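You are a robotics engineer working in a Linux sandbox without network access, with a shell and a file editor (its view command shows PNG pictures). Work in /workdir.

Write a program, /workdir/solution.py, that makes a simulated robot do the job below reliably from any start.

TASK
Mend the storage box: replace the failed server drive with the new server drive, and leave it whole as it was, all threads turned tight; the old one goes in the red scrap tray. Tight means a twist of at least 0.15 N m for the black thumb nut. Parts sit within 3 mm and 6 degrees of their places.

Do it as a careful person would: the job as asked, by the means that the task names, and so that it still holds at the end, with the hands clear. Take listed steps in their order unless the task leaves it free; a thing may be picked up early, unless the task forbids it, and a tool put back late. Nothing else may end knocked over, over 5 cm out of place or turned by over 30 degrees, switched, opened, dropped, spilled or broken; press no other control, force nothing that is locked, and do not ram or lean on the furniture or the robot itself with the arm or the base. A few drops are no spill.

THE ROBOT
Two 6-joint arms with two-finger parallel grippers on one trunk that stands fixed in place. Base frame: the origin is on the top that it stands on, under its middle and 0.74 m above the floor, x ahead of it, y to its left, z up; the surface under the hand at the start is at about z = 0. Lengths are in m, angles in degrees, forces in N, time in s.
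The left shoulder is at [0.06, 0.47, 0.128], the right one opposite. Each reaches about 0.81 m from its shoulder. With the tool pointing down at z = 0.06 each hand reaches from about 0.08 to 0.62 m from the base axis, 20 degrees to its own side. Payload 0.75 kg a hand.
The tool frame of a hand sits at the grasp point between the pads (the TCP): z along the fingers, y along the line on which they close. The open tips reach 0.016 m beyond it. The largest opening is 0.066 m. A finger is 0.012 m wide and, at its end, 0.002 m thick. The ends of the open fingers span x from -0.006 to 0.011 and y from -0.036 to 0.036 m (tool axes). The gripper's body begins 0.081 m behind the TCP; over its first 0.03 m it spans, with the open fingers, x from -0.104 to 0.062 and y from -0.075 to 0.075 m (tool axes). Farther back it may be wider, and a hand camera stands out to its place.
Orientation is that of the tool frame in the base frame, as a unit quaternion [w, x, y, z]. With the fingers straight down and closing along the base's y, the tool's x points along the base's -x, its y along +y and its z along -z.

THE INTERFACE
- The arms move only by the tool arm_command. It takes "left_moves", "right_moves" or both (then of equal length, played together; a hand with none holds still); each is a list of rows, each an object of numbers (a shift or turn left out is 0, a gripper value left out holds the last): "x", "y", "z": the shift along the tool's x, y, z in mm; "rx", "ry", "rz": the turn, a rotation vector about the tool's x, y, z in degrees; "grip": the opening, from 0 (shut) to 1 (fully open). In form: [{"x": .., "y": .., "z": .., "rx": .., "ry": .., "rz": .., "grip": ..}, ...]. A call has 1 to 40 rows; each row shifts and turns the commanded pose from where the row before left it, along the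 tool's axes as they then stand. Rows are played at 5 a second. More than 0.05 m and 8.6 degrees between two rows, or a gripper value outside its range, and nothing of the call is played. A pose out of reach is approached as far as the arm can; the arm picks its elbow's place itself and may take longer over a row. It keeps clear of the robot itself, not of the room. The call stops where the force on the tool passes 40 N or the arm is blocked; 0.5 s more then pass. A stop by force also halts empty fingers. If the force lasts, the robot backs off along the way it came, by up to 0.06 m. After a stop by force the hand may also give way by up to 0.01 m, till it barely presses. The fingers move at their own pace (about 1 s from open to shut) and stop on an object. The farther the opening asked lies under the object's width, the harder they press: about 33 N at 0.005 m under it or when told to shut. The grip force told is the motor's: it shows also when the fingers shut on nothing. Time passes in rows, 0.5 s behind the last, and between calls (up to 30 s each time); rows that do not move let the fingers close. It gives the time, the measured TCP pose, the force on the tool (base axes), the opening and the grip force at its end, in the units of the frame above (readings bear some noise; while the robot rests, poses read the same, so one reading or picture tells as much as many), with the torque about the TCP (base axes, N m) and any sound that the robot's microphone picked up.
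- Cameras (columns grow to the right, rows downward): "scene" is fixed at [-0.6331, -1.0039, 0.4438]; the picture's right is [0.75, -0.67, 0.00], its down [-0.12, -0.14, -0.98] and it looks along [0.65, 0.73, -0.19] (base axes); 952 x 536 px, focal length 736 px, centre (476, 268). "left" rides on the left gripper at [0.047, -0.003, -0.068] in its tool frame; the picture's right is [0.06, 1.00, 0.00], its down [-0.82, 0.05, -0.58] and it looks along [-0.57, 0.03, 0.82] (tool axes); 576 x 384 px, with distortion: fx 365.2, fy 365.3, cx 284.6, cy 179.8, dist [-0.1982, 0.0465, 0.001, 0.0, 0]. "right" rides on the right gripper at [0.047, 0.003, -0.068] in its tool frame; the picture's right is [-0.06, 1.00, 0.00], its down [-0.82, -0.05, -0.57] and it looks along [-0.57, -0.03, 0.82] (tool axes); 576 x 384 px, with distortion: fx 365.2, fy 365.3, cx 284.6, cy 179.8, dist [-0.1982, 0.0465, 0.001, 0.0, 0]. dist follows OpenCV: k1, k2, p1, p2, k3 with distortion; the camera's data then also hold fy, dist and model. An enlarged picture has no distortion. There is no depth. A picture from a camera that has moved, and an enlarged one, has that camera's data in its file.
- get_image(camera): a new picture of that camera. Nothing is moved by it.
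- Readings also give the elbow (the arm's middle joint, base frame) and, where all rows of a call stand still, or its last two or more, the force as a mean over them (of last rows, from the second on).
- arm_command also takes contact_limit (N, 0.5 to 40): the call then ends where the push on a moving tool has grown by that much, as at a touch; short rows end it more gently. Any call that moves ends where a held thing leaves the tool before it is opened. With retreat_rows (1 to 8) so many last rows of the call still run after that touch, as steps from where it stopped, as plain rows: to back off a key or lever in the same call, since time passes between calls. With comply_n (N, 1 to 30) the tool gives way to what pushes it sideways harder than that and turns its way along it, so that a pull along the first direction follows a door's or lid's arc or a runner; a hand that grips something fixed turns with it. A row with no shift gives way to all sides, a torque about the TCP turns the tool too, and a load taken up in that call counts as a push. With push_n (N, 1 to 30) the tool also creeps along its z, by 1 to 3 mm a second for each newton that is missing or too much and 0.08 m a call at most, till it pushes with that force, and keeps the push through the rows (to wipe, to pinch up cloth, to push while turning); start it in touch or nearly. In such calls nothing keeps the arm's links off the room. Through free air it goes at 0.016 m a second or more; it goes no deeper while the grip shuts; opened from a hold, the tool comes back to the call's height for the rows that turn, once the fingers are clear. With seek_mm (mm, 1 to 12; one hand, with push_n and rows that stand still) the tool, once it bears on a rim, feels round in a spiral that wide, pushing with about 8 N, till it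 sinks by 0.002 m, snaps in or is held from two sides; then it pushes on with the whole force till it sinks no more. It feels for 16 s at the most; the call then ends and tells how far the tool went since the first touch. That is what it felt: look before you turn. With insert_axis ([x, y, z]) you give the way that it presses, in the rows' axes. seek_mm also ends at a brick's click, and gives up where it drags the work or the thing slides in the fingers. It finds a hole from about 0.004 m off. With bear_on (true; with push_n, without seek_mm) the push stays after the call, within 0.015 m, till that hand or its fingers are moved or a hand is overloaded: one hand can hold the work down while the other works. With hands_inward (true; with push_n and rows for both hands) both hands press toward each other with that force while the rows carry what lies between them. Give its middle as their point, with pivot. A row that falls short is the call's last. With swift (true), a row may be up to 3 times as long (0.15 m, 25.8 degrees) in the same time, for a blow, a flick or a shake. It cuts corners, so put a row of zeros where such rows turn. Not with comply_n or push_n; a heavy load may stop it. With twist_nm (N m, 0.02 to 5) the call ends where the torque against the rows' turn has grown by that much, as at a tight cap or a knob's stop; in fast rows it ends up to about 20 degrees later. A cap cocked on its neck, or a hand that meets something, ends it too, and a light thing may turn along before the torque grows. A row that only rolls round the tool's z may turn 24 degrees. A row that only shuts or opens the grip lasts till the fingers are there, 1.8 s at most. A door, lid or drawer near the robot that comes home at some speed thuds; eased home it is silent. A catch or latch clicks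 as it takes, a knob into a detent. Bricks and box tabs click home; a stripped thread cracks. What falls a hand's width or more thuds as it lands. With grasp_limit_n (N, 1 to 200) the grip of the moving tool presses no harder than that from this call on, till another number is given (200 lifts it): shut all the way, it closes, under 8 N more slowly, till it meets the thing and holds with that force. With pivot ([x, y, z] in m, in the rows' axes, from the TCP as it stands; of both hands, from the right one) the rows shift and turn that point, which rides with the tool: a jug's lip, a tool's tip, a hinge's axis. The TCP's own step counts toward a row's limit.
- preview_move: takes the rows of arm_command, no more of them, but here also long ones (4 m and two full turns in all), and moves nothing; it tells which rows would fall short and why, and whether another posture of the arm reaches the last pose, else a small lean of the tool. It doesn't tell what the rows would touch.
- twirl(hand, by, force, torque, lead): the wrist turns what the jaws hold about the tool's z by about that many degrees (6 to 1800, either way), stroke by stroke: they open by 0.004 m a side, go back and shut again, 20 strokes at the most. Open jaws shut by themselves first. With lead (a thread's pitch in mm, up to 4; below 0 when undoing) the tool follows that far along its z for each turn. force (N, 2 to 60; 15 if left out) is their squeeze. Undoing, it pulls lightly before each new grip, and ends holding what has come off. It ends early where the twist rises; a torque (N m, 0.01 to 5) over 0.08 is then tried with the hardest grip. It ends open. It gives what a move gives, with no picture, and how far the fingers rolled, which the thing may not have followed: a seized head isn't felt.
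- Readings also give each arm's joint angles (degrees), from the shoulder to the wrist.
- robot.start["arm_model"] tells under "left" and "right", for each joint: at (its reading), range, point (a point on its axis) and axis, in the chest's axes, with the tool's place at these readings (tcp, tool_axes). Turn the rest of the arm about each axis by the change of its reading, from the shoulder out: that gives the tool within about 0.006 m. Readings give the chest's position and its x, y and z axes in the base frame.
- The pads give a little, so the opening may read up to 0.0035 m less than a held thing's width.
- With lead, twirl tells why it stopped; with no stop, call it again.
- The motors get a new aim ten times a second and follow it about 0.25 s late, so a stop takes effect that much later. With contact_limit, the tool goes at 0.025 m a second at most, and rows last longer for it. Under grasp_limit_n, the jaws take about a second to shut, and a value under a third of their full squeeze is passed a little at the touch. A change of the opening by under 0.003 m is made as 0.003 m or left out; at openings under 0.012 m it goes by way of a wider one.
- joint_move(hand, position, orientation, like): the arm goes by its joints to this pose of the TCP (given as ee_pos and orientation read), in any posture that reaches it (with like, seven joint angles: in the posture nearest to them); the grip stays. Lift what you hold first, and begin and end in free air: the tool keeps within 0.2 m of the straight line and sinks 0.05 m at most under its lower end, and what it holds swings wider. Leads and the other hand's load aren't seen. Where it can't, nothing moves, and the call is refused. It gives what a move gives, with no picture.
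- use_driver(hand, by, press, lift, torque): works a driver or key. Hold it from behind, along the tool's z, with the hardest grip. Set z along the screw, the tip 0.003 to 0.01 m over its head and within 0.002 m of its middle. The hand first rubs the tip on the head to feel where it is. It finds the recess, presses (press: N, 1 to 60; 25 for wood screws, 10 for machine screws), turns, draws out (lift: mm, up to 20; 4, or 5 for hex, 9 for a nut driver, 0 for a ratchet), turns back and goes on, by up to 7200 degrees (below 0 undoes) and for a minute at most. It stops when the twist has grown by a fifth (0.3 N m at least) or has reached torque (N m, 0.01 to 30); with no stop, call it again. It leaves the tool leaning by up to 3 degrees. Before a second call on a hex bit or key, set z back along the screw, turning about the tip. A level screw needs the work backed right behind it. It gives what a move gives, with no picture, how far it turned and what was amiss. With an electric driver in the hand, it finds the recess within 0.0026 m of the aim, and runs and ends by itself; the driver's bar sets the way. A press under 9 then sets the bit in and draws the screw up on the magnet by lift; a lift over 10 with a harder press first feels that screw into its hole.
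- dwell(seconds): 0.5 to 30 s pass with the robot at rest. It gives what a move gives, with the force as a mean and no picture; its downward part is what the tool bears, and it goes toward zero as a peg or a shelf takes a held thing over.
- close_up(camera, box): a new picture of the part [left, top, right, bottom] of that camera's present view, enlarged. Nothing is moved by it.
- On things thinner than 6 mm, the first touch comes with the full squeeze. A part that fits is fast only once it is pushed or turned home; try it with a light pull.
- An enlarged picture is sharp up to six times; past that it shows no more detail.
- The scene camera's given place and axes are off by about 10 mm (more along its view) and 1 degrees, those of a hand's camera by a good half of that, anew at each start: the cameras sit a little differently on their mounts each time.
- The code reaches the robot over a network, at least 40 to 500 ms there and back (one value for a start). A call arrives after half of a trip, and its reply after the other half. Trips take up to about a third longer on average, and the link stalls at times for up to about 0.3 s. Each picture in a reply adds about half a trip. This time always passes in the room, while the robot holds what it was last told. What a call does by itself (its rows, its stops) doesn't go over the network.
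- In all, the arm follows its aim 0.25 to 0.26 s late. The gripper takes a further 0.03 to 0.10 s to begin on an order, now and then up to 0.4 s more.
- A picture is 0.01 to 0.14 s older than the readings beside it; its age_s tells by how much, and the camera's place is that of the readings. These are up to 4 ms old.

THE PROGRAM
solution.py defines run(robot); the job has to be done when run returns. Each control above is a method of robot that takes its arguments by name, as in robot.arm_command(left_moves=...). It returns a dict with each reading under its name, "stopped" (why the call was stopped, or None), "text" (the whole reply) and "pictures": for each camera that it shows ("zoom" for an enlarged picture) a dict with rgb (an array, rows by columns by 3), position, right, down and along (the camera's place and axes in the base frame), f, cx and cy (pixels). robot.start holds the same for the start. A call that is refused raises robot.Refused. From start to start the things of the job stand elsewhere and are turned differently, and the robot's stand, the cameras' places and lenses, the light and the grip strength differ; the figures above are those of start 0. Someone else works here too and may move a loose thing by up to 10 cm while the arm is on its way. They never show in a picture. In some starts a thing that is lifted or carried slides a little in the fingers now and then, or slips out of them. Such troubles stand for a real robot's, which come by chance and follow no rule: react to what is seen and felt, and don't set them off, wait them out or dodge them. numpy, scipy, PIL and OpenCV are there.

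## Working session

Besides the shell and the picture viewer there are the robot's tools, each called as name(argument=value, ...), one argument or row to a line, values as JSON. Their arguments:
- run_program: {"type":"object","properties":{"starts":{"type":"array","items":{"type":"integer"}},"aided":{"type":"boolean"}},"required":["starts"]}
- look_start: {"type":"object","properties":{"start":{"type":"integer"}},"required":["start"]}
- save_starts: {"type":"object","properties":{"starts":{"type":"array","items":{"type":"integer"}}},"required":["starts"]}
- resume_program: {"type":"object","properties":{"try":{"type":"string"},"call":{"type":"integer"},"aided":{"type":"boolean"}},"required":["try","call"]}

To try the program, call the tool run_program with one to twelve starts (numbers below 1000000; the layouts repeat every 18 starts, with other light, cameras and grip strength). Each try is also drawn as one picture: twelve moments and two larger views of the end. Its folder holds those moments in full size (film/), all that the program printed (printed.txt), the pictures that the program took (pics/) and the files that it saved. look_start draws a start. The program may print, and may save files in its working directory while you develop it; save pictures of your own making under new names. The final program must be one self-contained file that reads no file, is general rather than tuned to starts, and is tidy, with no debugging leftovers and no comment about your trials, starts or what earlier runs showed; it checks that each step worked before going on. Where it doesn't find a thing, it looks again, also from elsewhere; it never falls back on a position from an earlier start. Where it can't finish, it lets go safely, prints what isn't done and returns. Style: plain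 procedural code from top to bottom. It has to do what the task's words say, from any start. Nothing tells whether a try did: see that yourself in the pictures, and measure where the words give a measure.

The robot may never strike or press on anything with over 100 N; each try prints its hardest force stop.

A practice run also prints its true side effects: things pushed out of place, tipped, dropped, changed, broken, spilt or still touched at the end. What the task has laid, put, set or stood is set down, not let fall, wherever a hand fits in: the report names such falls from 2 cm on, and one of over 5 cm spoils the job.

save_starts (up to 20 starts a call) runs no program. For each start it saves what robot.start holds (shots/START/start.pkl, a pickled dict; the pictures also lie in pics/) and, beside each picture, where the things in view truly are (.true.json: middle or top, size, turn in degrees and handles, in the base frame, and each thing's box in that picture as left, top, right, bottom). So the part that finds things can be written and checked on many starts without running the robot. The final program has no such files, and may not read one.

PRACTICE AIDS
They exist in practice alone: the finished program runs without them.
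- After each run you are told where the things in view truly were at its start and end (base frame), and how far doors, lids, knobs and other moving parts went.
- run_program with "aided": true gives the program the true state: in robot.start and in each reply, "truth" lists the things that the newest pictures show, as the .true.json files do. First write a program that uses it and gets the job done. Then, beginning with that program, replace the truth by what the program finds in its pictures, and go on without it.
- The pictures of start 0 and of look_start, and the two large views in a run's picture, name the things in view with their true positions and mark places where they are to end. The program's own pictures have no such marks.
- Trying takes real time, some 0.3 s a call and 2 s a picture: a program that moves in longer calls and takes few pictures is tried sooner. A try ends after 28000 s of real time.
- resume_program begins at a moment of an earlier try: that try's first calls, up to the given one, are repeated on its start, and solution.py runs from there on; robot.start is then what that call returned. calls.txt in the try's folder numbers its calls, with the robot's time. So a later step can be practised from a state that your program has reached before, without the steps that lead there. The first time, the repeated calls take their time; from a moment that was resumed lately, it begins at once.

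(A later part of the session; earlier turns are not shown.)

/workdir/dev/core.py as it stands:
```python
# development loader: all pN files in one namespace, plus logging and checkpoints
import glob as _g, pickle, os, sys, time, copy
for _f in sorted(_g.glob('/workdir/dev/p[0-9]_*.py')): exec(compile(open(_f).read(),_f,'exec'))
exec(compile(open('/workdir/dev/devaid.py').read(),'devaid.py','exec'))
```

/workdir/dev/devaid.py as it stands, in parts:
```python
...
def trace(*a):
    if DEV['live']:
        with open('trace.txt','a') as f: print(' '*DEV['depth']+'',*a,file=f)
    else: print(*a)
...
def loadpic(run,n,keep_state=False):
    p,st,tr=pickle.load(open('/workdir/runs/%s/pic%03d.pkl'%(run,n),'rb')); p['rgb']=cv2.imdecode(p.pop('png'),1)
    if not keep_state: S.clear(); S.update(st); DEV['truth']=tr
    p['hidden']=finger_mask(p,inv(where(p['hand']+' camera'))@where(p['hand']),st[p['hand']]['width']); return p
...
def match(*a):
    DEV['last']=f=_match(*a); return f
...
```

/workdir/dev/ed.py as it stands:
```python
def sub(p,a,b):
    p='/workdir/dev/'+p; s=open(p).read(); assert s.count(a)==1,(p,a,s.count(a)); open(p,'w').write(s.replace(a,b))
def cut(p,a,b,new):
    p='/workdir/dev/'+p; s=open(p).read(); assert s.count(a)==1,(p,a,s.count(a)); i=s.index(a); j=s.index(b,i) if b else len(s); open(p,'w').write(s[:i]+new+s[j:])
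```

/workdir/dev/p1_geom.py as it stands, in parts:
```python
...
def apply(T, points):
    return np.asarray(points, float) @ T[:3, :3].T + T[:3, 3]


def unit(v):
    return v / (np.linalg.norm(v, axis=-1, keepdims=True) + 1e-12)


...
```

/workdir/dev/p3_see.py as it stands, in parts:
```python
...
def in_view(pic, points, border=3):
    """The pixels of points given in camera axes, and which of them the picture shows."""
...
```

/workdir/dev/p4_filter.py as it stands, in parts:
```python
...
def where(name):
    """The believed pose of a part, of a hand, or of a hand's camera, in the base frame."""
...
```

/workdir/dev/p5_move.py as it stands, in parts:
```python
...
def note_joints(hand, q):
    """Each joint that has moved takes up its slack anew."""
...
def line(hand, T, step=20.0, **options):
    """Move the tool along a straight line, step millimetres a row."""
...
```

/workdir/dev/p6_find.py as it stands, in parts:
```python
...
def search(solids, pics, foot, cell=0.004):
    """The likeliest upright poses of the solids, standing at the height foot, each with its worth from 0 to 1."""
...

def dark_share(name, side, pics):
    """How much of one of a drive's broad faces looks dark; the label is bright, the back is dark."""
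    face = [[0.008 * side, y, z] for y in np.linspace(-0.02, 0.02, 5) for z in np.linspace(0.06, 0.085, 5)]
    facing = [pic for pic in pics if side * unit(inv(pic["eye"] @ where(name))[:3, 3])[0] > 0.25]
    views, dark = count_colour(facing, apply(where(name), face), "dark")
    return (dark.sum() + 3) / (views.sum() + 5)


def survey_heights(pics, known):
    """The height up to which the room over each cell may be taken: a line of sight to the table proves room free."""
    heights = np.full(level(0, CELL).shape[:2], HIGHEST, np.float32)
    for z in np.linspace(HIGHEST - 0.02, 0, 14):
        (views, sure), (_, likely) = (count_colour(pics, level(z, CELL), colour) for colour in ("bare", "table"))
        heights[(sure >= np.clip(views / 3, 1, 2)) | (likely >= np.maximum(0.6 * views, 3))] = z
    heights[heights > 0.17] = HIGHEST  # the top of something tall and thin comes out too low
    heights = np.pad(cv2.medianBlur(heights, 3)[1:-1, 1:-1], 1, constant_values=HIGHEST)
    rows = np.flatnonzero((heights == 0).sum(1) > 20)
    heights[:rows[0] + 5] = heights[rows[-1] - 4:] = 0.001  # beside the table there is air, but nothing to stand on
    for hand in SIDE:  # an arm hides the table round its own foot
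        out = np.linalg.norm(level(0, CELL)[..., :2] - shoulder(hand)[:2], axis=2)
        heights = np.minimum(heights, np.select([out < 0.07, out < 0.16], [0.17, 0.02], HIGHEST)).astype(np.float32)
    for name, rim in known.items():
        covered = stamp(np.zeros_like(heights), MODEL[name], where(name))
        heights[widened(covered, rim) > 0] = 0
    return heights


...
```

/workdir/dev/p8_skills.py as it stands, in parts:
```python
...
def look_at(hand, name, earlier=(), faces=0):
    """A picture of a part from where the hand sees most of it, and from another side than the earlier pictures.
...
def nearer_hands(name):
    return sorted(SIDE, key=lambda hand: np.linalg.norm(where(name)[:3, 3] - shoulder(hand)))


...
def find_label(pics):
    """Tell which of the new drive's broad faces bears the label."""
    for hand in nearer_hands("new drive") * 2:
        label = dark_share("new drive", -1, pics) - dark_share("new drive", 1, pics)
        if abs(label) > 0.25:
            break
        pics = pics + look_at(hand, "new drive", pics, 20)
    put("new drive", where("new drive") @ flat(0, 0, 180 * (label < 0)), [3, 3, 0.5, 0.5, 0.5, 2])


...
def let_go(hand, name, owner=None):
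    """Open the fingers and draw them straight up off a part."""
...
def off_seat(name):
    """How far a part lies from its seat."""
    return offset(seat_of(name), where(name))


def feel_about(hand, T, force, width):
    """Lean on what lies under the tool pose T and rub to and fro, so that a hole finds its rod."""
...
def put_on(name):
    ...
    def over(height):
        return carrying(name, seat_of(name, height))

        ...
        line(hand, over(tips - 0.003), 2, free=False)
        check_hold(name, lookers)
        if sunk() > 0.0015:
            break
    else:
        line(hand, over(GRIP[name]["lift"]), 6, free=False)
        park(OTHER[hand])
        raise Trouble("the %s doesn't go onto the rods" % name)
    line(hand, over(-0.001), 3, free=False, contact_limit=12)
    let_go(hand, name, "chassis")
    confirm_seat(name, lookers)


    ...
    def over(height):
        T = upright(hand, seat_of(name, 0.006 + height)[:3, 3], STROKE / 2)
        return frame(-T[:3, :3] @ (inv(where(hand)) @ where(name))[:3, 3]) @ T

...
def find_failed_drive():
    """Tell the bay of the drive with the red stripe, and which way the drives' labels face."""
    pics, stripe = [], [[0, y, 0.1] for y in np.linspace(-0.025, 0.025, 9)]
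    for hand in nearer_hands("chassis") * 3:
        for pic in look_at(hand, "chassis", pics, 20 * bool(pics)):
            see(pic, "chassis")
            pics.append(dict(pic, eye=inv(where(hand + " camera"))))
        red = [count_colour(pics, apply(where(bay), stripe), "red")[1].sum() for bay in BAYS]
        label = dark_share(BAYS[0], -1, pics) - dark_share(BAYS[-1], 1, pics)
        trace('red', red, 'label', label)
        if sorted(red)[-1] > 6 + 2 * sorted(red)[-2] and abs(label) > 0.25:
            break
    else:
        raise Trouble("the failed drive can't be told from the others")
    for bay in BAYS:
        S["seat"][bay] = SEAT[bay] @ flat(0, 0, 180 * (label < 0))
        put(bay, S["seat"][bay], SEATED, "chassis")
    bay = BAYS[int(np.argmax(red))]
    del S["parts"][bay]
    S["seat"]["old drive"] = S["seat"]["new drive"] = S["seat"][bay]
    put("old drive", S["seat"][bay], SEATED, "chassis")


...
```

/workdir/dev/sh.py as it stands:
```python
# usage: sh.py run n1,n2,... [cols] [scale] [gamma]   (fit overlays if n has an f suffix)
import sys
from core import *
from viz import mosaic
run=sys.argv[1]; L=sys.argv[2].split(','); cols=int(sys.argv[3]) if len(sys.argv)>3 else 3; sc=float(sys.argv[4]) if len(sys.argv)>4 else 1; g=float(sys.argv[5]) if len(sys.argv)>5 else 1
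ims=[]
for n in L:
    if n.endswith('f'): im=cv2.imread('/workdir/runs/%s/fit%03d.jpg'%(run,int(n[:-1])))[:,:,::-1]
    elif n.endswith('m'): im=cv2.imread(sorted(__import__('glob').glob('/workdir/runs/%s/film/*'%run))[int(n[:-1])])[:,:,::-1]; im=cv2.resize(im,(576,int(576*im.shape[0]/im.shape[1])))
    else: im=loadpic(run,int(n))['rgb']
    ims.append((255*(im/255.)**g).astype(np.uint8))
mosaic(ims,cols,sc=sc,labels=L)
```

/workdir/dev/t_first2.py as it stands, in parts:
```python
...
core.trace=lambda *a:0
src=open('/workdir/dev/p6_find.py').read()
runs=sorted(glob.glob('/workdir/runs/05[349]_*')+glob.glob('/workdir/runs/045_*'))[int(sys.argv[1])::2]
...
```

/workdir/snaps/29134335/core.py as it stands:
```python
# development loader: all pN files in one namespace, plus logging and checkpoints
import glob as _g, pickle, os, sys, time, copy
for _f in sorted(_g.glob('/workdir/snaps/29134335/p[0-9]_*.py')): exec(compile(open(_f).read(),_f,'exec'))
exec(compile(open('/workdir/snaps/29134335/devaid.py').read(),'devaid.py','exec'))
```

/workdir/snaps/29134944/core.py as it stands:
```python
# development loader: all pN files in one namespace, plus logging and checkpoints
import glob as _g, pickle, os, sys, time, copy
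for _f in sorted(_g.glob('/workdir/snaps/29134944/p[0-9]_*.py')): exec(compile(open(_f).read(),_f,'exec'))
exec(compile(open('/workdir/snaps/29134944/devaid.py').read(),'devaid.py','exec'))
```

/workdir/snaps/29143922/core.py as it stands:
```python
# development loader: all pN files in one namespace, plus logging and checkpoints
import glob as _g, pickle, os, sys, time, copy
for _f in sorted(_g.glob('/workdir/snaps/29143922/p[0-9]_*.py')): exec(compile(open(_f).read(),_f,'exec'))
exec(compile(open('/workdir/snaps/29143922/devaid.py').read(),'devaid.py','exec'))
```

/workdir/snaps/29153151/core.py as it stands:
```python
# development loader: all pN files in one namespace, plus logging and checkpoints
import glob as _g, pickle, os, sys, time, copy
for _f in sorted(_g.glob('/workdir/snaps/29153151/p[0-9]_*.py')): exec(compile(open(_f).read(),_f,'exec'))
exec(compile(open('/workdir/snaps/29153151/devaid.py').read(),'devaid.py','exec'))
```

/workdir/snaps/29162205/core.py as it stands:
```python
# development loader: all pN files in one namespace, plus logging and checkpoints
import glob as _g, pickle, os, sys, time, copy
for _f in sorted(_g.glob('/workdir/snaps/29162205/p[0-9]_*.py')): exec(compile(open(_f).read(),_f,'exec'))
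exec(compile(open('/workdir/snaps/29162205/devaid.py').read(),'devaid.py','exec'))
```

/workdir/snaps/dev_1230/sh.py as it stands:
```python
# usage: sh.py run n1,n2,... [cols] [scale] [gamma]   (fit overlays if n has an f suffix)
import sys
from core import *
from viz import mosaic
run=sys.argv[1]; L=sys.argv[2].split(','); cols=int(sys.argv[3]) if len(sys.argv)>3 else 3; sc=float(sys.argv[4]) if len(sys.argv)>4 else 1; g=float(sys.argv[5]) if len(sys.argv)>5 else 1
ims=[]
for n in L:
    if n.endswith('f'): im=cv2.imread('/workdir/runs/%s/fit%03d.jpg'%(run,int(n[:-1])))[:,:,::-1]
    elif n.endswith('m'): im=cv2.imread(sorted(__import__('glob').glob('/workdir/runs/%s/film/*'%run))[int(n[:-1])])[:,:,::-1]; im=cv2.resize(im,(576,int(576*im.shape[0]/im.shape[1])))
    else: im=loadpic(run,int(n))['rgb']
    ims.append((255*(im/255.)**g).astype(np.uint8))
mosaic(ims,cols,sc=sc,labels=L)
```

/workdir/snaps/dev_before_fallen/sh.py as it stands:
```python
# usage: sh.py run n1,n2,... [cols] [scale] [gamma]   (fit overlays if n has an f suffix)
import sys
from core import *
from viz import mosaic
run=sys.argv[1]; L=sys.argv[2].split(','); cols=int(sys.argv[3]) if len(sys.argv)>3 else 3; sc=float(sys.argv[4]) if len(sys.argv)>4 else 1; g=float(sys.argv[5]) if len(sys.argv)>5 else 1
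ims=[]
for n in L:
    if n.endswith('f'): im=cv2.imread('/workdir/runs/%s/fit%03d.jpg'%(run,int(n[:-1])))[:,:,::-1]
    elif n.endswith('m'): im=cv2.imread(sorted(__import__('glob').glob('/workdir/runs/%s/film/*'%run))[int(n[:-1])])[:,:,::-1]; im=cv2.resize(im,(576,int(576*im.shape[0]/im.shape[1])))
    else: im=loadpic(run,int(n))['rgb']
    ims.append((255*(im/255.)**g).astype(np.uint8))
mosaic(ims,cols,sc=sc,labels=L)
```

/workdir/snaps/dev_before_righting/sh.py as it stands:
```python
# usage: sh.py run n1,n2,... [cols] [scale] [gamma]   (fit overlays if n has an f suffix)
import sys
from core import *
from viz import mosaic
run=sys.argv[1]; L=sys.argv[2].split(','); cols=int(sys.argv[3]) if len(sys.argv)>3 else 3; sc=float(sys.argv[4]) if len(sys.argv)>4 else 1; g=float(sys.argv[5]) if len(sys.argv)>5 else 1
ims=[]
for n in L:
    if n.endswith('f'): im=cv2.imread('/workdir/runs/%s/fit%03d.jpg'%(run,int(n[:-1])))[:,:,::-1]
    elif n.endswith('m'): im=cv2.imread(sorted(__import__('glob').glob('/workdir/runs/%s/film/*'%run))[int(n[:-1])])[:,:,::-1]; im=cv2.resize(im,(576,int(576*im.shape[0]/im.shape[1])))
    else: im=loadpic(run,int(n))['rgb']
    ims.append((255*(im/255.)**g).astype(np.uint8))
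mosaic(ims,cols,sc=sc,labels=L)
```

```bash
cd /workdir; grep -n "red \[\|TROUBLE\|STEP 8\|STEP 9" runs/060_start113/trace.txt | cut -c1-200; awk '/STEP 8/,/STEP 9/' runs/060_start113/trace.txt | cut -c1-170 | head -70
```

```text
446: ==== STEP 8 finding the failed drive #359 t745
451: red [np.float32(0.0), np.float32(0.0), np.float32(9.0), np.float32(0.0)] label -0.0333333
455: red [np.float32(0.0), np.float32(0.0), np.float32(18.0), np.float32(0.0)] label 0.10740739
459: red [np.float32(0.0), np.float32(0.0), np.float32(27.0), np.float32(0.0)] label 0.08619529
464: red [np.float32(0.0), np.float32(0.0), np.float32(36.0), np.float32(0.0)] label 0.08619529
468: red [np.float32(0.0), np.float32(0.0), np.float32(45.0), np.float32(0.0)] label 0.2032407
472: red [np.float32(0.0), np.float32(0.0), np.float32(54.0), np.float32(0.0)] label 0.21574074
473: TROUBLE the failed drive can't be told from the others ['find_failed_drive']
477: ==== STEP 8 finding the failed drive #381 t827
480: red [np.float32(0.0), np.float32(0.0), np.float32(9.0), np.float32(0.0)] label 0.0
484: red [np.float32(0.0), np.float32(0.0), np.float32(18.0), np.float32(0.0)] label 0.15862066
488: red [np.float32(0.0), np.float32(0.0), np.float32(27.0), np.float32(0.0)] label 0.04952979
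492: red [np.float32(0.0), np.float32(0.0), np.float32(36.0), np.float32(0.0)] label 0.04952979
496: red [np.float32(0.0), np.float32(0.0), np.float32(45.0), np.float32(0.0)] label 0.14612067
500: red [np.float32(0.0), np.float32(0.0), np.float32(54.0), np.float32(0.0)] label 0.14612067
501: TROUBLE the failed drive can't be told from the others ['find_failed_drive']
505: ==== STEP 8 finding the failed drive #400 t900
508: red [np.float32(0.0), np.float32(0.0), np.float32(9.0), np.float32(0.0)] label 0.20000002
512: red [np.float32(0.0), np.float32(0.0), np.float32(18.0), np.float32(0.0)] label 0.31666666
515: ==== STEP 9 scrapping the failed drive #406 t917
 ==== STEP 8 finding the failed drive #359 t745
  = line left (188 240 146 y-150 t0) -> None [-0.3  0.  -0.3] F[0.1 0.1 0.2] w40.0 #360
 = travel left (260 460 320 y177 t0) -> None [-1.7  0.7  0. ] F[-2.   0.8 -0.7] w65.9 #361
 = travel right (138 -151 235 y-100 t25) -> None [ 3.6 -1.6 -5.1] F[ 2.2  1.2 -0.7] w65.9 #362
 pic 87 r chassis 0.81 n741 e0.55 [-1.6  0.1 -0.7  0.1 -0.  -0.1] 
 red [np.float32(0.0), np.float32(0.0), np.float32(9.0), np.float32(0.0)] label -0.0333333
 = travel right (260 -460 320 y-177 t0) -> None [-2.  -1.2 -5.7] F[-0.4 -1.3 -0.8] w65.9 #364
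 = travel left (181 90 234 y80 t25) -> None [ 2.3  0.5 -7.5] F[-0.2  0.3 -0.5] w65.9 #365
 pic 88 l chassis 0.92 n633 e0.85 [-1.2 -1.2 -2.   0.1  0.2  0.2] 
 red [np.float32(0.0), np.float32(0.0), np.float32(18.0), np.float32(0.0)] label 0.10740739
 = travel left (260 460 320 y177 t0) -> None [-1.8  1.6 -0.4] F[0.  0.1 0.9] w65.9 #367
 = travel right (220 -138 234 y-60 t25) -> None [ 3.6 -0.1 -1. ] F[1.6 0.1 0.8] w65.9 #368
 pic 89 r chassis 0.81 n716 e0.63 [ 0.4  2.7  0.5  0.1 -0.4  0.5] 
 red [np.float32(0.0), np.float32(0.0), np.float32(27.0), np.float32(0.0)] label 0.08619529
 = travel right (260 -460 320 y-177 t0) -> None [-1.5 -0.2 -0.3] F[-0.7 -0.4  1.6] w65.9 #370
  = line left (104 63 330 y120 t5) -> None [-1.2  0.9 -0.3] F[-0.3  2.7 -2.4] w65.9 #372
 = travel left (104 63 330 y120 t5) -> None [-1.2  0.9 -0.3] F[-0.3  2.7 -2.4] w65.9 #372
 pic 90 l chassis 0.94 n511 e0.90 [ 0.7 -0.5 -0.5 -0.   0.1 -0.1] 
 red [np.float32(0.0), np.float32(0.0), np.float32(36.0), np.float32(0.0)] label 0.08619529
 = travel left (260 460 320 y177 t0) -> None [-0.9 -1.5 -2.6] F[ 0.4 -0.3  1.4] w65.9 #374
 = travel right (180 -151 234 y-80 t25) -> None [ 4.8 -0.5 -4.5] F[-0.3 -0.4 -1.4] w65.9 #375
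 pic 91 r chassis 0.85 n722 e0.78 [-0.3 -1.1 -0.7  0.  -0.  -0.5] 
 red [np.float32(0.0), np.float32(0.0), np.float32(45.0), np.float32(0.0)] label 0.2032407
 = travel right (260 -460 320 y-177 t0) -> None [-2.6  1.2 -5.4] F[ 0.1  0.5 -0.5] w65.9 #377
 = travel left (253 50 234 y40 t25) -> None [ 5.1  0.3 -7.6] F[ 1.1 -1.1 -0.1] w65.9 #378
 pic 92 l chassis 0.81 n504 e0.71 [ 1.   0.2 -0.2  0.2  0.1  0.1] 
 red [np.float32(0.0), np.float32(0.0), np.float32(54.0), np.float32(0.0)] label 0.21574074
 TROUBLE the failed drive can't be told from the others ['find_failed_drive']
 TRUTH trouble chassis[ 1 -3 -2] hood[ 0 -3  1] bridge[ 1 -5  1] bar[ 0 -1  0] tray[ 0 -4 -1] new drive[-2 -1  0] left nut[ 2 -3  0] right nut[-9 -2  0]
 > free_hands #380
  = travel left (260 460 320 y177 t0) -> None [-1.7  1.9 -0.3] F[-0.6 -0.9  0.4] w65.9 #381
 ==== STEP 8 finding the failed drive #381 t827
 = travel right (137 -150 234 y-100 t25) -> None [ 2.6 -1.4 -2.4] F[-0.3 -1.  -1.1] w65.9 #382
 pic 93 r chassis 0.82 n730 e0.59 [-0.4  0.1 -1.  -0.   0.  -0.1] 
 red [np.float32(0.0), np.float32(0.0), np.float32(9.0), np.float32(0.0)] label 0.0
 = travel right (260 -460 320 y-177 t0) -> None [-2.7 -1.7 -2.6] F[-1.6  0.5 -2.4] w65.9 #384
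 = travel left (181 90 234 y80 t25) -> None [ 0.6  1.  -8.8] F[-0.8  0.  -0.5] w65.9 #385
 pic 94 l chassis 0.92 n637 e0.83 [ 0.2  0.6 -0.7  0.1  0.   0.1] 
 red [np.float32(0.0), np.float32(0.0), np.float32(18.0), np.float32(0.0)] label 0.15862066
 = travel left (260 460 320 y177 t0) -> None [-1.1  2.6 -1. ] F[ 0.3  0.  -0.3] w65.9 #387
 = travel right (220 -138 234 y-60 t25) -> None [ 3.  -1.3 -5.4] F[-1.4 -2.1 -1.5] w65.9 #388
 pic 95 r chassis 0.77 n692 e0.53 [ 1.   1.6  0.5  0.  -0.2  0.4] 
 red [np.float32(0.0), np.float32(0.0), np.float32(27.0), np.float32(0.0)] label 0.04952979
 = travel right (260 -460 320 y-177 t0) -> None [-0.3  1.  -0.3] F[ 2.8 -1.1  2.5] w65.9 #390
 = travel left (104 63 330 y120 t5) -> None [ 3.4 -1.8 -8.1] F[ 0.3  4.  -3.9] w65.9 #391
 pic 96 l chassis 0.92 n528 e0.90 [ 0.3 -0.2  0.2 -0.   0.1 -0.1] 
 red [np.float32(0.0), np.float32(0.0), np.float32(36.0), np.float32(0.0)] label 0.04952979
 = travel left (260 460 320 y177 t0) -> None [-0.7 -0.2 -2.7] F[ 0.3 -0.8  0.3] w65.9 #393
 = travel right (180 -151 234 y-80 t25) -> None [ 1.4 -2.5 -3.5] F[-0.1 -2.4 -1.3] w65.9 #394
 pic 97 r chassis 0.88 n753 e0.84 [-0.2 -1.2 -0.6 -0.   0.1 -0.4] 
 red [np.float32(0.0), np.float32(0.0), np.float32(45.0), np.float32(0.0)] label 0.14612067
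 = travel right (260 -460 320 y-177 t0) -> None [-0.7  2.9 -2.1] F[-0.3  0.7 -1. ] w65.9 #396
 = travel left (254 50 234 y40 t25) -> None [ 4.5  0.5 -8.2] F[-0.9  0.6 -1.1] w65.9 #397
 pic 98 l chassis 0.81 n511 e0.71 [ 0.2 -0.7  0.   0.1  0.1 -0. ] 
 red [np.float32(0.0), np.float32(0.0), np.float32(54.0), np.float32(0.0)] label 0.14612067
 TROUBLE the failed drive can't be told from the others ['find_failed_drive']
 TRUTH trouble chassis[ 2 -3 -2] hood[ 0 -3  1] bridge[ 1 -5  1] bar[ 1 -1  0] tray[ 0 -4 -1] new drive[-2 -1  0] left nut[ 2 -3  0] right nut[-9 -2  0]
 > free_hands #399
  = travel left (260 460 320 y177 t0) -> None [-2.4 -0.1 -3.3] F[-0.6  0.6 -0.2] w65.9 #400
 ==== STEP 8 finding the failed drive #400 t900
 = travel right (138 -150 234 y-100 t25) -> None [ 2.2 -2.6 -5.1] F[2.4 1.4 0.2] w65.9 #401
 pic 99 r chassis 0.82 n739 e0.59 [-0.8 -0.3 -0.4  0.1  0.1  0. ] 
 red [np.float32(0.0), np.float32(0.0), np.float32(9.0), np.float32(0.0)] label 0.20000002
 = travel right (260 -460 320 y-177 t0) -> None [-2.5 -0.9 -0.5] F[-0.7  0.   0.4] w65.9 #403
 = travel left (181 90 234 y80 t25) -> None [ 4.1  2.4 -4.2] F[ 0.  -0.2 -0.2] w65.9 #404
 pic 100 l chassis 0.92 n631 e0.85 [-0.3 -0.  -0.8  0.1  0.   0. ] 
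 red [np.float32(0.0), np.float32(0.0), np.float32(18.0), np.float32(0.0)] label 0.31666666
 TRUTH step chassis[ 2 -3 -2] hood[ 0 -3  1] bridge[ 1 -5  1] bar[ 1 -1  0] tray[ 0 -4 -1] old drive[ 1 -4 -1] new drive[-2 -1  0] left nut[ 2 -3  0] right nut[-9 -2  0]
 CHECKPOINT call 406
 ==== STEP 9 scrapping the failed drive #406 t917
```

```bash
cd /workdir; awk '/STEP 11/,/STEP 12/' runs/060_start117/trace.txt | cut -c1-190 | grep -v "travel\|> " | head -90
```

```text
 ==== STEP 11 putting on the clamp bar #408 t814
   pic 108 l bar 1.00 n169 e1.00 [ 0.1 -1.2  0.2 -0.2 -0.  -0.2] 
    pic 109 l bar 1.00 n113 e1.00 [-0.6  1.   0.7  0.  -0.   0.1] 
    pic 110 l bar 1.00 n137 e1.00 [-0.2  0.3  0.3  0.  -0.1  0. ] 
    pic 111 l bar 1.00 n136 e1.00 [-0.2  0.2  0.   0.  -0.   0. ] 
    pic 112 l bar 1.00 n107 e1.00 [ 0.3  0.5 -0.1 -0.  -0.1  0. ] 
    pic 112 l bar 1.00 n108 e1.00 [ 0.6  0.5 -0.1  0.  -0.1  0. ] 
  pic 113 l bar 0.99 n106 e0.98 [-0.4  0.   0.3  0.  -0.1 -0. ] 
  pic 114 r bar 0.88 n75 e0.98 [-0.  -0.6  0.   0.6 -0.2  0. ] 
  pic 113 l bar 0.98 n105 e0.97 [-0.8  0.   0.4  0.  -0.2 -0. ] 
  pic 114 r bar 0.86 n74 e0.98 [ 0.3 -0.7 -0.   1.1 -0.1  0. ] 
  pic 113 l chassis 0.93 n135 e0.90 [ 0.5 -1.2 -0.1 -0.  -0.  -0.1] 
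  pic 114 r chassis 0.73 n472 e0.53 [-0.4  0.1 -0.6  0.2 -0.1 -0.2] 
  pic 115 l bar 0.99 n107 e0.98 [-0.3  0.  -0.  -0.   0.  -0. ] 
  pic 116 r bar 0.96 n78 e0.98 [ 0.2 -0.5 -0.1  0.3  0.   0. ] 
  pic 115 l bar 1.00 n107 e1.00 [-0.7  0.   0.1 -0.1 -0.1 -0. ] 
  pic 116 r bar 0.94 n77 e0.98 [ 0.7 -0.5 -0.1  0.6  0.1  0. ] 
  pic 115 l chassis 0.92 n142 e0.86 [ 0.4 -0.3  0.1  0.1 -0.  -0. ] 
  pic 116 r chassis 0.77 n499 e0.60 [-0.3 -0.3 -0.3  0.1 -0.1  0. ] 
  pic 117 l bar 0.99 n106 e0.99 [-0.2  0.  -0.  -0.   0.  -0. ] 
  pic 118 r bar 0.94 n73 e0.96 [ 0.2 -0.4  0.4  0.2 -0.   0. ] 
  pic 117 l bar 0.98 n105 e0.97 [-0.6  0.   0.  -0.1 -0.1 -0. ] 
  pic 118 r bar 0.92 n71 e0.96 [ 0.4 -0.4  0.4  0.4  0.   0. ] 
  pic 117 l chassis 0.88 n139 e0.83 [-0.1 -0.6  0.1 -0.   0.   0. ] 
  pic 118 r chassis 0.77 n487 e0.60 [-0.4 -0.2 -0.1  0.1 -0.  -0. ] 
  [437 STOPPED] stopped in row 5 (left hand): the force on the tool changed by as much as was asked; the commanded pose now lies on the row's line, as far along as the tool got
  [437 arm_command] stopped in row 5 (left hand): the force on the tool changed by as much as was asked; the commanded pose now lies on the row's line, as far along as the tool got
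  pic 119 l chassis 0.81 n201 e0.80 [-0.2  0.2  0.2  0.   0.1 -0.1] 
  pic 119 l bar 0.48 n51 e0.50 [-0.3 -2.2 -3.4  0.3  0.7  0.2] REJECTED
  pic 120 r chassis 0.52 n326 e0.59 [-0.3 -0.4 -0.3  0.2 -0.   0.1] REJECTED
  pic 120 r bar 0.53 n51 e0.52 [ -0.1   1.9 -13.9  -1.1  -0.1  -0.2] REJECTED
  seat [-0.8 -0.4 26.4  0.1  0.2 -0.1]
  pic 121 r chassis 0.92 n360 e0.90 [-1.6 -0.1  0.2  0.1  0.2  0.1] 
  pic 121 r bar 0.91 n106 e0.25 [  0.   -1.1 -12.6  -1.    0.1   0.2] REJECTED
  seat [-0.1 -0.3 26.4  0.   0.2 -0.1]
  pic 122 l chassis 0.65 n231 e0.58 [ 0.5 -0.3 -0.4  0.   0.1  0.2] 
  pic 122 l bar 0.92 n117 e0.83 [  1.5  -1.6 -24.5  -0.2  -0.9  -0.4] 
  seat [ 0.2 -2.9  3.8 -0.2 -0.6 -0.7]
 TROUBLE the bar isn't in its place ['put_on', 'g', 'confirm_seat']
 TRUTH trouble chassis[-2 -1  0] hood[-4 -2  0] bridge[-2 -1  0] bar[-5  1  4] tray[-2 -1 -1] old drive[-1  0 -1] new drive[-2 -1  1] left nut[-1 -1  0] right nut[-5 -2  0]
 ==== STEP 11 putting on the clamp bar #450 t915
   pic 123 r chassis 0.71 n517 e0.59 [ 0.2  0.8 -0.1 -0.1 -0.3 -0.2] REJECTED
   pic 124 r chassis 0.78 n428 e0.75 [ 0.2  1.1 -0.2 -0.2  0.1 -0.2] 
    pic 125 r chassis 0.68 n421 e0.61 [-0.4  0.7 -0.1 -1.1 -0.3  0.2] 
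    pic 125 r bar 0.92 n118 e0.22 [-0.  -0.  -1.1 -0.1  0.4  0.6] 
    pic 126 r chassis 0.59 n380 e0.55 [ 0.3 -1.1  0.2 -0.6  0.1  0.2] REJECTED
    pic 126 r bar 0.99 n145 e0.90 [ 1.9 -0.8 -1.9  0.5 -0.4  0.1] 
    pic 127 r chassis 0.64 n483 e0.56 [-0.9 -0.7  0.3 -0.4  0.4  0.1] REJECTED
    pic 127 r bar 0.99 n146 e0.91 [ 0.5 -0.4 -1.   0.2  0.1  0. ] 
    pic 128 r bar 0.99 n117 e0.98 [-1.  -0.  -0.4  0.3  0.2 -0.1] 
    pic 128 r bar 0.98 n117 e0.98 [-1.6 -0.  -0.5  0.3  0.  -0.1] 
    pic 128 r chassis 0.86 n116 e0.76 [-1.5 -1.1  0.6  0.3  0.  -0.4] 
  pic 129 r bar 0.96 n114 e0.85 [-0.2  0.  -0.1  0.1 -0.   0. ] 
  pic 130 l bar 0.92 n78 e0.92 [ 0.4 -0.  -1.4 -1.   0.5 -0.1] 
  pic 129 r bar 0.97 n115 e0.85 [-0.3  0.  -0.2  0.1 -0.   0. ] 
  pic 130 l bar 0.93 n79 e0.93 [ 1.  -0.1 -1.4 -1.3  0.6 -0.1] 
  pic 129 r chassis 0.84 n121 e0.70 [ 0.1 -0.5  0.1  0.3 -0.1 -0.1] 
  pic 130 l chassis 0.82 n461 e0.79 [ 1.4 -1.8 -0.   0.  -0.1 -0. ] 
  pic 131 r bar 0.97 n116 e0.92 [-0.4 -0.  -0.1  0.2 -0.3 -0. ] 
  pic 132 l bar 0.94 n84 e0.71 [ 0.3  0.4 -0.5 -0.6  0.2 -0. ] 
  pic 131 r bar 0.98 n115 e0.92 [-1.  -0.  -0.3  0.3 -0.5 -0. ] 
  pic 132 l bar 0.94 n84 e0.78 [ 0.9  0.4 -0.5 -0.8  0.4 -0. ] 
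  pic 131 r chassis 0.87 n115 e0.84 [-0.3  0.3  0.3  0.3 -0.  -0.1] 
  pic 132 l chassis 0.86 n469 e0.82 [ 0.5 -0.3 -0.2  0.1 -0.   0. ] 
  pic 133 r bar 0.96 n114 e0.85 [-0.2 -0.  -0.1  0.1 -0.3 -0. ] 
  pic 134 l bar 0.93 n88 e0.85 [-0.1  0.5 -0.8 -0.3  0.3 -0. ] 
  pic 133 r bar 0.96 n115 e0.85 [-0.6 -0.  -0.1  0.2 -0.4 -0. ] 
  pic 134 l bar 0.92 n87 e0.87 [ 0.3  0.6 -0.8 -0.5  0.5 -0. ] 
  pic 133 r chassis 0.88 n129 e0.84 [-0.1  0.5  0.5  0.2 -0.  -0. ] 
  pic 134 l chassis 0.88 n470 e0.82 [ 0.1  0.  -0.3  0.1  0.   0.1] 
  pic 135 r chassis 0.77 n367 e0.72 [ 0.1  0.1  0.4  0.3 -0.1  0.2] 
  pic 135 r bar 1.00 n125 e1.00 [ 0.7 -0.2  1.1  0.1 -0.2 -0. ] 
  pic 136 l chassis 0.87 n246 e0.85 [ 0.1  0.3 -0.2  0.   0.1  0. ] 
  pic 136 l bar 0.72 n80 e0.81 [-0.8  0.3 -1.1  0.8  0.2 -0. ] 
  seat [-0.5  0.5  0.9  0.5 -0.2 -0. ]
 TRUTH step chassis[-2  0  0] hood[-4 -2  0] bridge[-2 -1  0] bar[-3 -1  1] tray[-2 -1 -1] old drive[-1  0 -1] new drive[-2  0  1] left nut[-1 -1  0] right nut[  39 -863    0] at [0.432, 0.1
 CHECKPOINT call 485
 ==== STEP 12 putting on the fan bridge #485 t983
```

```bash
cd /workdir/dev; export OMP_NUM_THREADS=1; python3 sh.py 060_start113 87,88,89,90,91,92 3 1 0.7; grep -n "line left\|line right\|feel_about\|settle" ../runs/060_start117/trace.txt | awk -F'#' '$2>=425 && $2<=440' | cut -c1-160
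```

```text
542: = settle left . -> 0.7336 [ 1.5  1.2  1.5  0.5 -0.2  0.2] #429
543: = line left (214 -59 179 y73 t10) -> None [ 0.7  0.1 -0.5] F[ 0.3 -2.6 -0.7] w23.2 #430
551: = settle left . -> 0.9826 [ 0.8  0.3  1.5  0.1 -0.2  0. ] #432
552: = feel_about left (214 -59 174 y73 t10) -> None [ 0.9  1.3 -2.4  0.5 -0.3 -0.2] F[-0.8  3.8 -2.6] w23.2 #433
553: = line left (214 -59 171 y73 t10) -> None [-0.7  1.2  0.3] F[-1.7  3.6 -3.3] w23.2 #434
563: = line left (214 -59 134 y73 t10) -> stopped in row 5 (left hand): the force on the tool changed by as much as was asked; the commanded pose now lies on th
565:  = line left (213 -58 205 y73 t9) -> None [-1.9  1.7  6.9] F[-2.4  3.9 -2.3] w40.2 #439
```

View /workdir/pics/a.png

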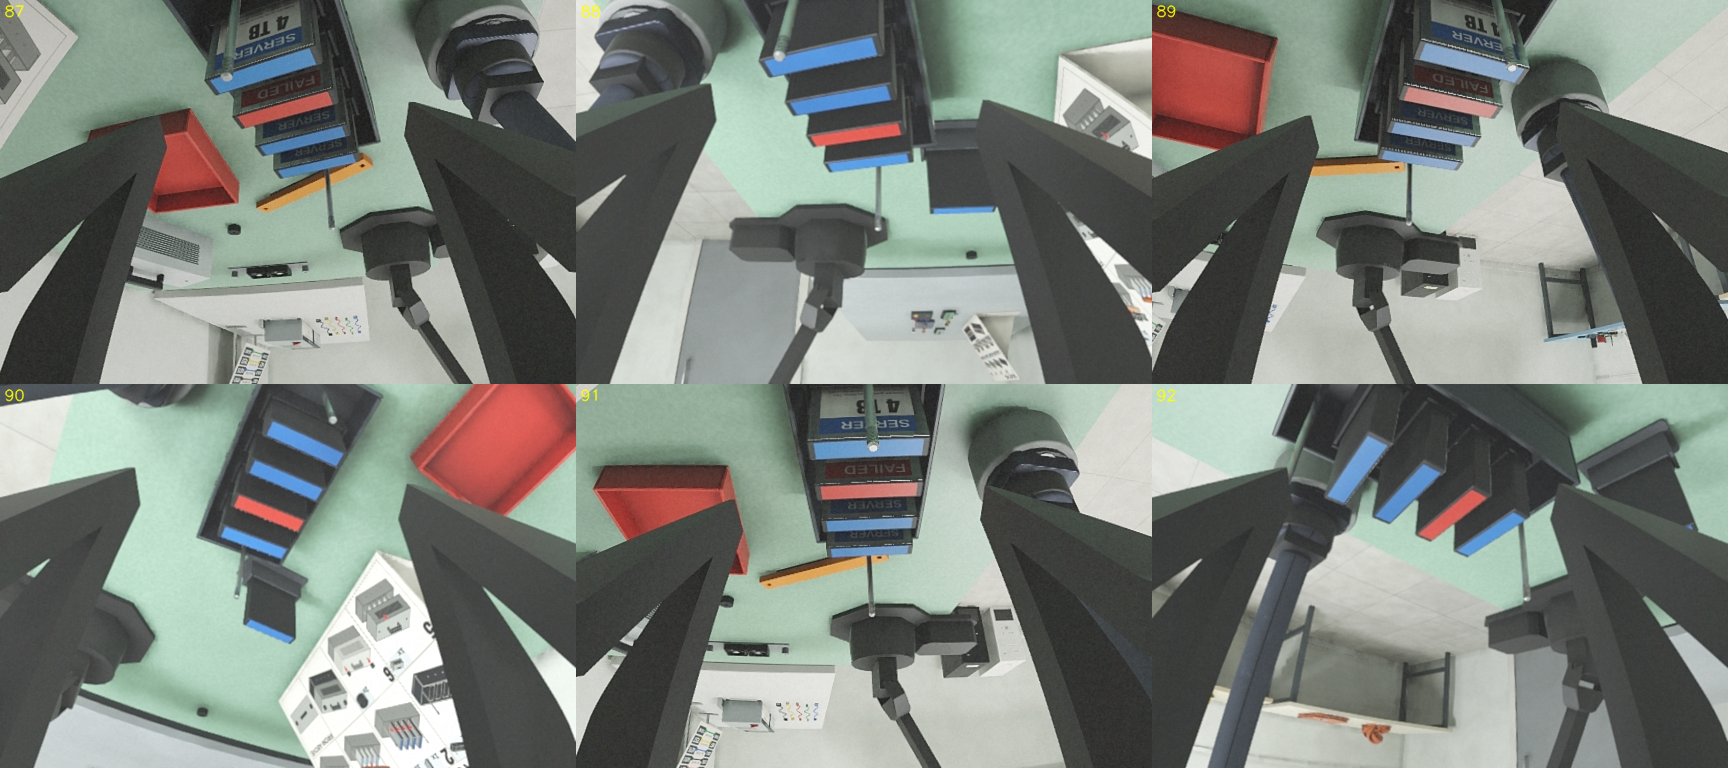

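```bash
cd /workdir/dev; export OMP_NUM_THREADS=1; ls ../runs | grep -c start; du -sh ../runs; df -h /workdir | tail -1; ls ../runs | awk -F_ '{print $1}' | uniq -c | tail -22 | tr '\n' ' '
cat > t_label.py <<'E'
# print contrast on the drives' faces, per picture, from saved runs
import sys,glob,re
from core import *
import core
core.trace=lambda *a:0
def contrast(name,side,pic):
    face=[[0.008*side,y,z] for y in np.linspace(-0.026,0.026,14) for z in np.linspace(0.06,0.092,9)]
    f=side*unit(inv(pic['eye']@where(name))[:3,3])[0]
    u,seen=in_view(pic,apply(pic['eye']@where(name),face))
    if f<0.25 or seen.mean()<0.6: return None
    v=np.log((pic['rgb'][tuple(u[seen,::-1].round().astype(int).T)]+6.)/(S[pic['hand']]['black']+6))
    lo,med,hi=np.percentile(v,[25,50,75],axis=0)
    return f,(hi-lo).max(),med.mean(),np.linalg.norm(inv(pic['eye']@where(name))[:3,3])
if __name__=='__main__':
  for d in sorted(sum([glob.glob('/workdir/runs/%s_*'%p) for p in sys.argv[1].split(',')],[])):
    run=d.split('/')[-1]; t=open(d+'/trace.txt').read()
    m=re.search(r'STEP 8(.*?)STEP 9 ',t,re.S)
    if not m: continue
    ns=[int(n) for n in re.findall(r'pic (\d+) . chassis',m.group(1))]
    out={1:[],-1:[]}
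    for n in ns:
        p=loadpic(run,n); see(p,'chassis'); p['eye']=inv(where(p['hand']+' camera'))
        for side,bay in ((1,BAYS[-1]),(-1,BAYS[0])):
            c=contrast(bay,side,p)
            if c: out[side].append('%.2f/%.1f'%c[1:3])
    o2={1:[],-1:[]}
    pics=[loadpic(run,n) for n in range(5,29)]; loadpic(run,45); 
    for p in pics:
        note_joints(p['hand'],p['q']); p['eye']=inv(where(p['hand']+' camera'))
        for side in (1,-1):
            c=contrast('new drive',side,p)
            if c: o2[side].append('%.2f/%.1f'%c[1:3])
    print(run[4:],'bay+',*out[1][:3],'bay-',*out[-1][:3],'| new+',*o2[1],'new-',*o2[-1],flush=True)
E
timeout 500 python3 t_label.py 060,059,054
```

```text
174
21G	../runs
/dev/vda        252G   23G   59G  28% /
      6 039       1 040       2 041       2 042      12 043       6 044      12 045       2 046       1 047       1 048       1 049       1 050       1 051       4 052      10 053      10 054       1 055       4 056       3 057      10 058       3 059      12 060 start57 bay+ 0.94/1.0 bay- | new+ new- 0.07/-0.0 0.09/0.0
start64 bay+ bay- 0.05/-0.1 | new+ 0.79/1.0 0.96/1.3 0.89/1.3 new- 0.03/-0.2
start90 bay+ 1.28/1.2 bay- | new+ 1.04/1.3 0.88/1.2 new- 0.07/-0.2 0.05/-0.0 0.06/-0.1
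start91 bay+ 0.94/0.8 bay- | new+ 0.77/1.1 0.97/1.0 new- 1.75/-0.1 0.09/-0.2 0.09/-0.3
start92 bay+ 0.75/0.8 bay- | new+ 0.73/1.1 0.65/1.1 new- 1.30/1.1 0.03/-0.2 0.05/-0.2
start93 bay+ 1.16/0.9 bay- | new+ 0.53/1.2 new- 0.05/-0.3 0.05/-0.2
start94 bay+ bay- 0.07/-0.2 | new+ 1.08/0.9 0.89/0.9 new- 0.05/-0.1 0.03/-0.2 0.03/-0.3
start95 bay+ 1.25/0.8 bay- | new+ new- 0.12/-0.2 0.07/-0.3 0.09/-0.2
start96 bay+ bay- 0.09/-0.1 | new+ 0.58/1.2 0.66/1.1 new- 0.05/-0.0 0.05/-0.1
start97 bay+ 0.77/0.7 bay- | new+ 0.69/1.1 new- 1.79/0.2
start105 bay+ 1.05/1.3 bay- | new+ 0.87/1.3 new- 0.05/-0.2 0.05/-0.1 0.04/0.1
start106 bay+ 0.67/0.1 bay- 0.06/-0.3 | new+ 0.96/0.4 0.82/0.4 new- 1.42/0.3 0.02/-0.2 0.03/-0.4
start109 bay+ 0.93/0.8 bay- | new+ 0.84/1.0 0.77/1.0 new- 1.22/1.5 1.79/-0.1 0.07/-0.1 0.05/-0.0
start110 bay+ 0.84/1.0 bay- | new+ 0.92/1.1 0.85/1.2 new- 1.52/0.6 0.09/-0.3 0.10/-0.4
start111 bay+ 0.95/1.1 bay- | new+ new- 0.08/-0.2 0.07/-0.2
start112 bay+ bay- 0.08/-0.4 | new+ 0.91/0.9 0.87/0.9 new- 0.05/-0.2 0.03/-0.2 0.03/-0.1
start113 bay+ 0.91/0.5 0.99/0.6 0.97/0.7 bay- 0.07/-0.1 0.07/-0.1 0.08/-0.2 | new+ new- 0.09/-0.1 1.73/-0.0 0.11/-0.2
start114 bay+ 1.47/0.7 bay- | new+ 0.67/1.3 0.81/1.2 new- 0.08/-0.2 0.05/-0.0
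start115 bay+ 0.99/0.9 bay- | new+ 0.85/1.1 new- 1.78/1.1 0.05/-0.1
start116 bay+ 0.92/0.8 bay- | new+ new- 0.70/1.5 0.07/-0.1 0.08/-0.1
start117 bay+ bay- 0.12/-0.6 | new+ 0.61/1.5 0.56/1.4 new- 0.08/-0.5 0.05/-0.2
start118 bay+ 0.87/0.9 bay- | new+ 0.69/1.0 0.86/0.9 0.83/1.0 new- 0.10/-0.1
start119 bay+ 1.10/0.5 bay- | new+ 1.20/0.6 1.19/0.8 new- 0.15/1.4 0.41/-0.0 0.05/-0.2
start120 bay+ 1.22/0.7 bay- | new+ new- 1.14/-0.1 0.05/-0.0 0.03/-0.1
start121 bay+ 0.75/1.0 bay- | new+ new- 1.44/1.6 0.04/-0.2
```

```bash
cd /workdir/dev; export OMP_NUM_THREADS=1
python3 - <<'E'
import glob,re
import numpy as np
from collections import defaultdict
D=defaultdict(list)
for f in sorted(glob.glob('/workdir/runs/0[456]*/trace.txt')):
    L=open(f).read().split('\n'); step=None
    for i,l in enumerate(L):
        m=re.search(r'==== STEP (\d+)',l)
        if m: step=int(m.group(1))
        if step in (11,12,13) and re.match(r'\s*> let_go \w+ \w+ chassis',l):
            prev=L[i-1]
            m=re.search(r'\[\s*(-?[\d.]+)\s+(-?[\d.]+)\s+(-?[\d.]+)\s*\] F',prev)
            if m: D[step].append((float(m.group(3)),'stopped' in prev,f.split('/')[-2]))
for k,v in D.items():
    z=np.array([a for a,_,_ in v]); print(k,len(v),'stopped',sum(b for _,b,_ in v),np.percentile(z,[0,10,50,90,100]),[(a,c) for a,b,c in v if a>5])
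E
```

```text
11 59 stopped 11 [ 0.7   1.28  1.7   2.3  27.4 ] [(27.4, '060_start117')]
12 58 stopped 10 [ 0.6   0.97  1.3   3.17 19.4 ] [(19.4, '045_start82'), (11.2, '053_start17'), (5.8, '054_start64'), (11.2, '060_start117')]
13 56 stopped 4 [0.3 0.8 1.4 1.9 3.1] []
```

```bash
cd /workdir/dev; export OMP_NUM_THREADS=1
python3 - <<'E'
from ed import sub,cut
s=open('p6_find.py').read()
a=s.index('def dark_share'); b=s.index('def survey_heights')
s=s[:a]+'''def label_votes(name, side, pics):
    """How many more pictures show print on one of a drive's broad faces than show it plain and dark; far ones count less."""
    face, votes = [[0.008 * side, y, z] for y in np.linspace(-0.026, 0.026, 14) for z in np.linspace(0.06, 0.092, 9)], 0
    for pic in pics:
        (u, seen), eye = in_view(pic, apply(pic["eye"] @ where(name), face)), inv(pic["eye"] @ where(name))[:3, 3]
        if side * unit(eye)[0] > 0.25 and seen.mean() > 0.6:
            shades = np.log((pic["rgb"][tuple(u[seen, ::-1].round().astype(int).T)] + 6.0) / (S[pic["hand"]]["black"] + 6))
            contrast = np.ptp(np.percentile(shades, [25, 75], axis=0), axis=0).max()
            vote = 1 if contrast > 0.4 else -1 if contrast < 0.25 and np.median(shades) < 0.5 else 0
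            votes += vote * (1 if np.linalg.norm(eye) < 0.38 else 0.4)
    return votes


'''+s[b:]
open('p6_find.py','w').write(s)
sub('p8_skills.py','''    for hand in nearer_hands("new drive") * 2:
        label = dark_share("new drive", -1, pics) - dark_share("new drive", 1, pics)
        if abs(label) > 0.25:
            break
        pics = pics + look_at(hand, "new drive", pics, 20)
''','''    for hand in nearer_hands("new drive") * 3:
        pics = pics + look_at(hand, "new drive", pics, 20)
        label = label_votes("new drive", 1, pics) - label_votes("new drive", -1, pics)
        trace('label', label)
        if abs(label) > 1.1:
            break
''')
sub('p8_skills.py','''        label = dark_share(BAYS[0], -1, pics) - dark_share(BAYS[-1], 1, pics)
        trace('red', red, 'label', label)
        if sorted(red)[-1] > 6 + 2 * sorted(red)[-2] and abs(label) > 0.25:''','''        label = label_votes(BAYS[-1], 1, pics) - label_votes(BAYS[0], -1, pics)
        trace('red', red, 'label', label)
        if sorted(red)[-1] > 6 + 2 * sorted(red)[-2] and abs(label) > 0.9:''')
sub('p8_skills.py','''    line(hand, over(-0.001), 3, free=False, contact_limit=12)
    let_go(hand, name, "chassis")
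''','''    for _ in range(4):
        line(hand, over(-0.001), 3, free=False, contact_limit=12)
        if off_seat(name)[2] < 4:
            break
        feel_about(hand, over(off_seat(name)[2] / 1000), 1.5, 0.001)
    let_go(hand, name, "chassis")
''')
E
grep -n "dark_share" *.py | cut -c1-100
cat > t_label.py <<'E'
# label votes from saved runs (true label side is +x)
import sys,glob,re
from core import *
import core
core.trace=lambda *a:0
for d in sorted(sum([glob.glob('/workdir/runs/%s_*'%p) for p in sys.argv[1].split(',')],[])):
    run=d.split('/')[-1]; t=open(d+'/trace.txt').read()
    m=re.search(r'STEP 8(.*?)STEP 9 ',t,re.S)
    if not m: continue
    out=[]
    for n in [int(n) for n in re.findall(r'pic (\d+) . chassis',m.group(1))]:
        p=loadpic(run,n); see(p,'chassis'); p['eye']=inv(where(p['hand']+' camera'))
        out.append(label_votes(BAYS[-1],1,[p])-label_votes(BAYS[0],-1,[p]))
    pics=[loadpic(run,n) for n in range(5,29)]; loadpic(run,45)
    for p in pics: note_joints(p['hand'],p['q']); p['eye']=inv(where(p['hand']+' camera'))
    print(run[9:],out[:4],'%.1f'%(label_votes('new drive',1,pics)-label_votes('new drive',-1,pics)),end=' | ',flush=True)
E
timeout 500 python3 t_label.py 060,059,054,053,045
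```

```text
17 [1] 1.2 | 57 [0, 1] 0.8 | 59 [1, 1] 0.8 | 66 [1] 0.4 | 67 [1] 0.4 | 8 [1] 0.8 | 81 [1] 2.4 | 82 [0, 1] 2.0 | 83 [1] 0.8 | 84 [1] 0.4 | 85 [1] 0.4 | 86 [1] 1.6 | 17 [1] 1.2 | 54 [0, 1] 2.0 | 57 [0, 1] 0.8 | 66 [1] 0.4 | 67 [1] 0.0 | 68 [1] 1.2 | 8 [1] 0.4 | 82 [0, 1] 2.0 | 84 [1] 0.4 | 57 [0, 1] 0.8 | 64 [0, 1] 1.6 | 90 [0, 1] 2.0 | 91 [1] 1.2 | 92 [1] 1.2 | 93 [0, 1] 1.2 | 94 [0, 1] 2.0 | 95 [1] 1.2 | 96 [0, 1] 1.6 | 97 [0, 1] 0.0 | 105 [1] 1.6 | 106 [1, 1] 1.2 | 109 [1] 0.8 | 110 [1] 1.2 | 111 [0, 1] 0.8 | 112 [0, 1] 2.0 | 113 [1, 1, 1, 0] 0.4 | 114 [1] 1.6 | 115 [0, 1] 0.4 | 116 [1] 0.4 | 117 [0, 1] 1.6 | 118 [1] 1.6 | 119 [1] 0.8 | 120 [1] 0.4 | 121 [1] 0.0 | 
```

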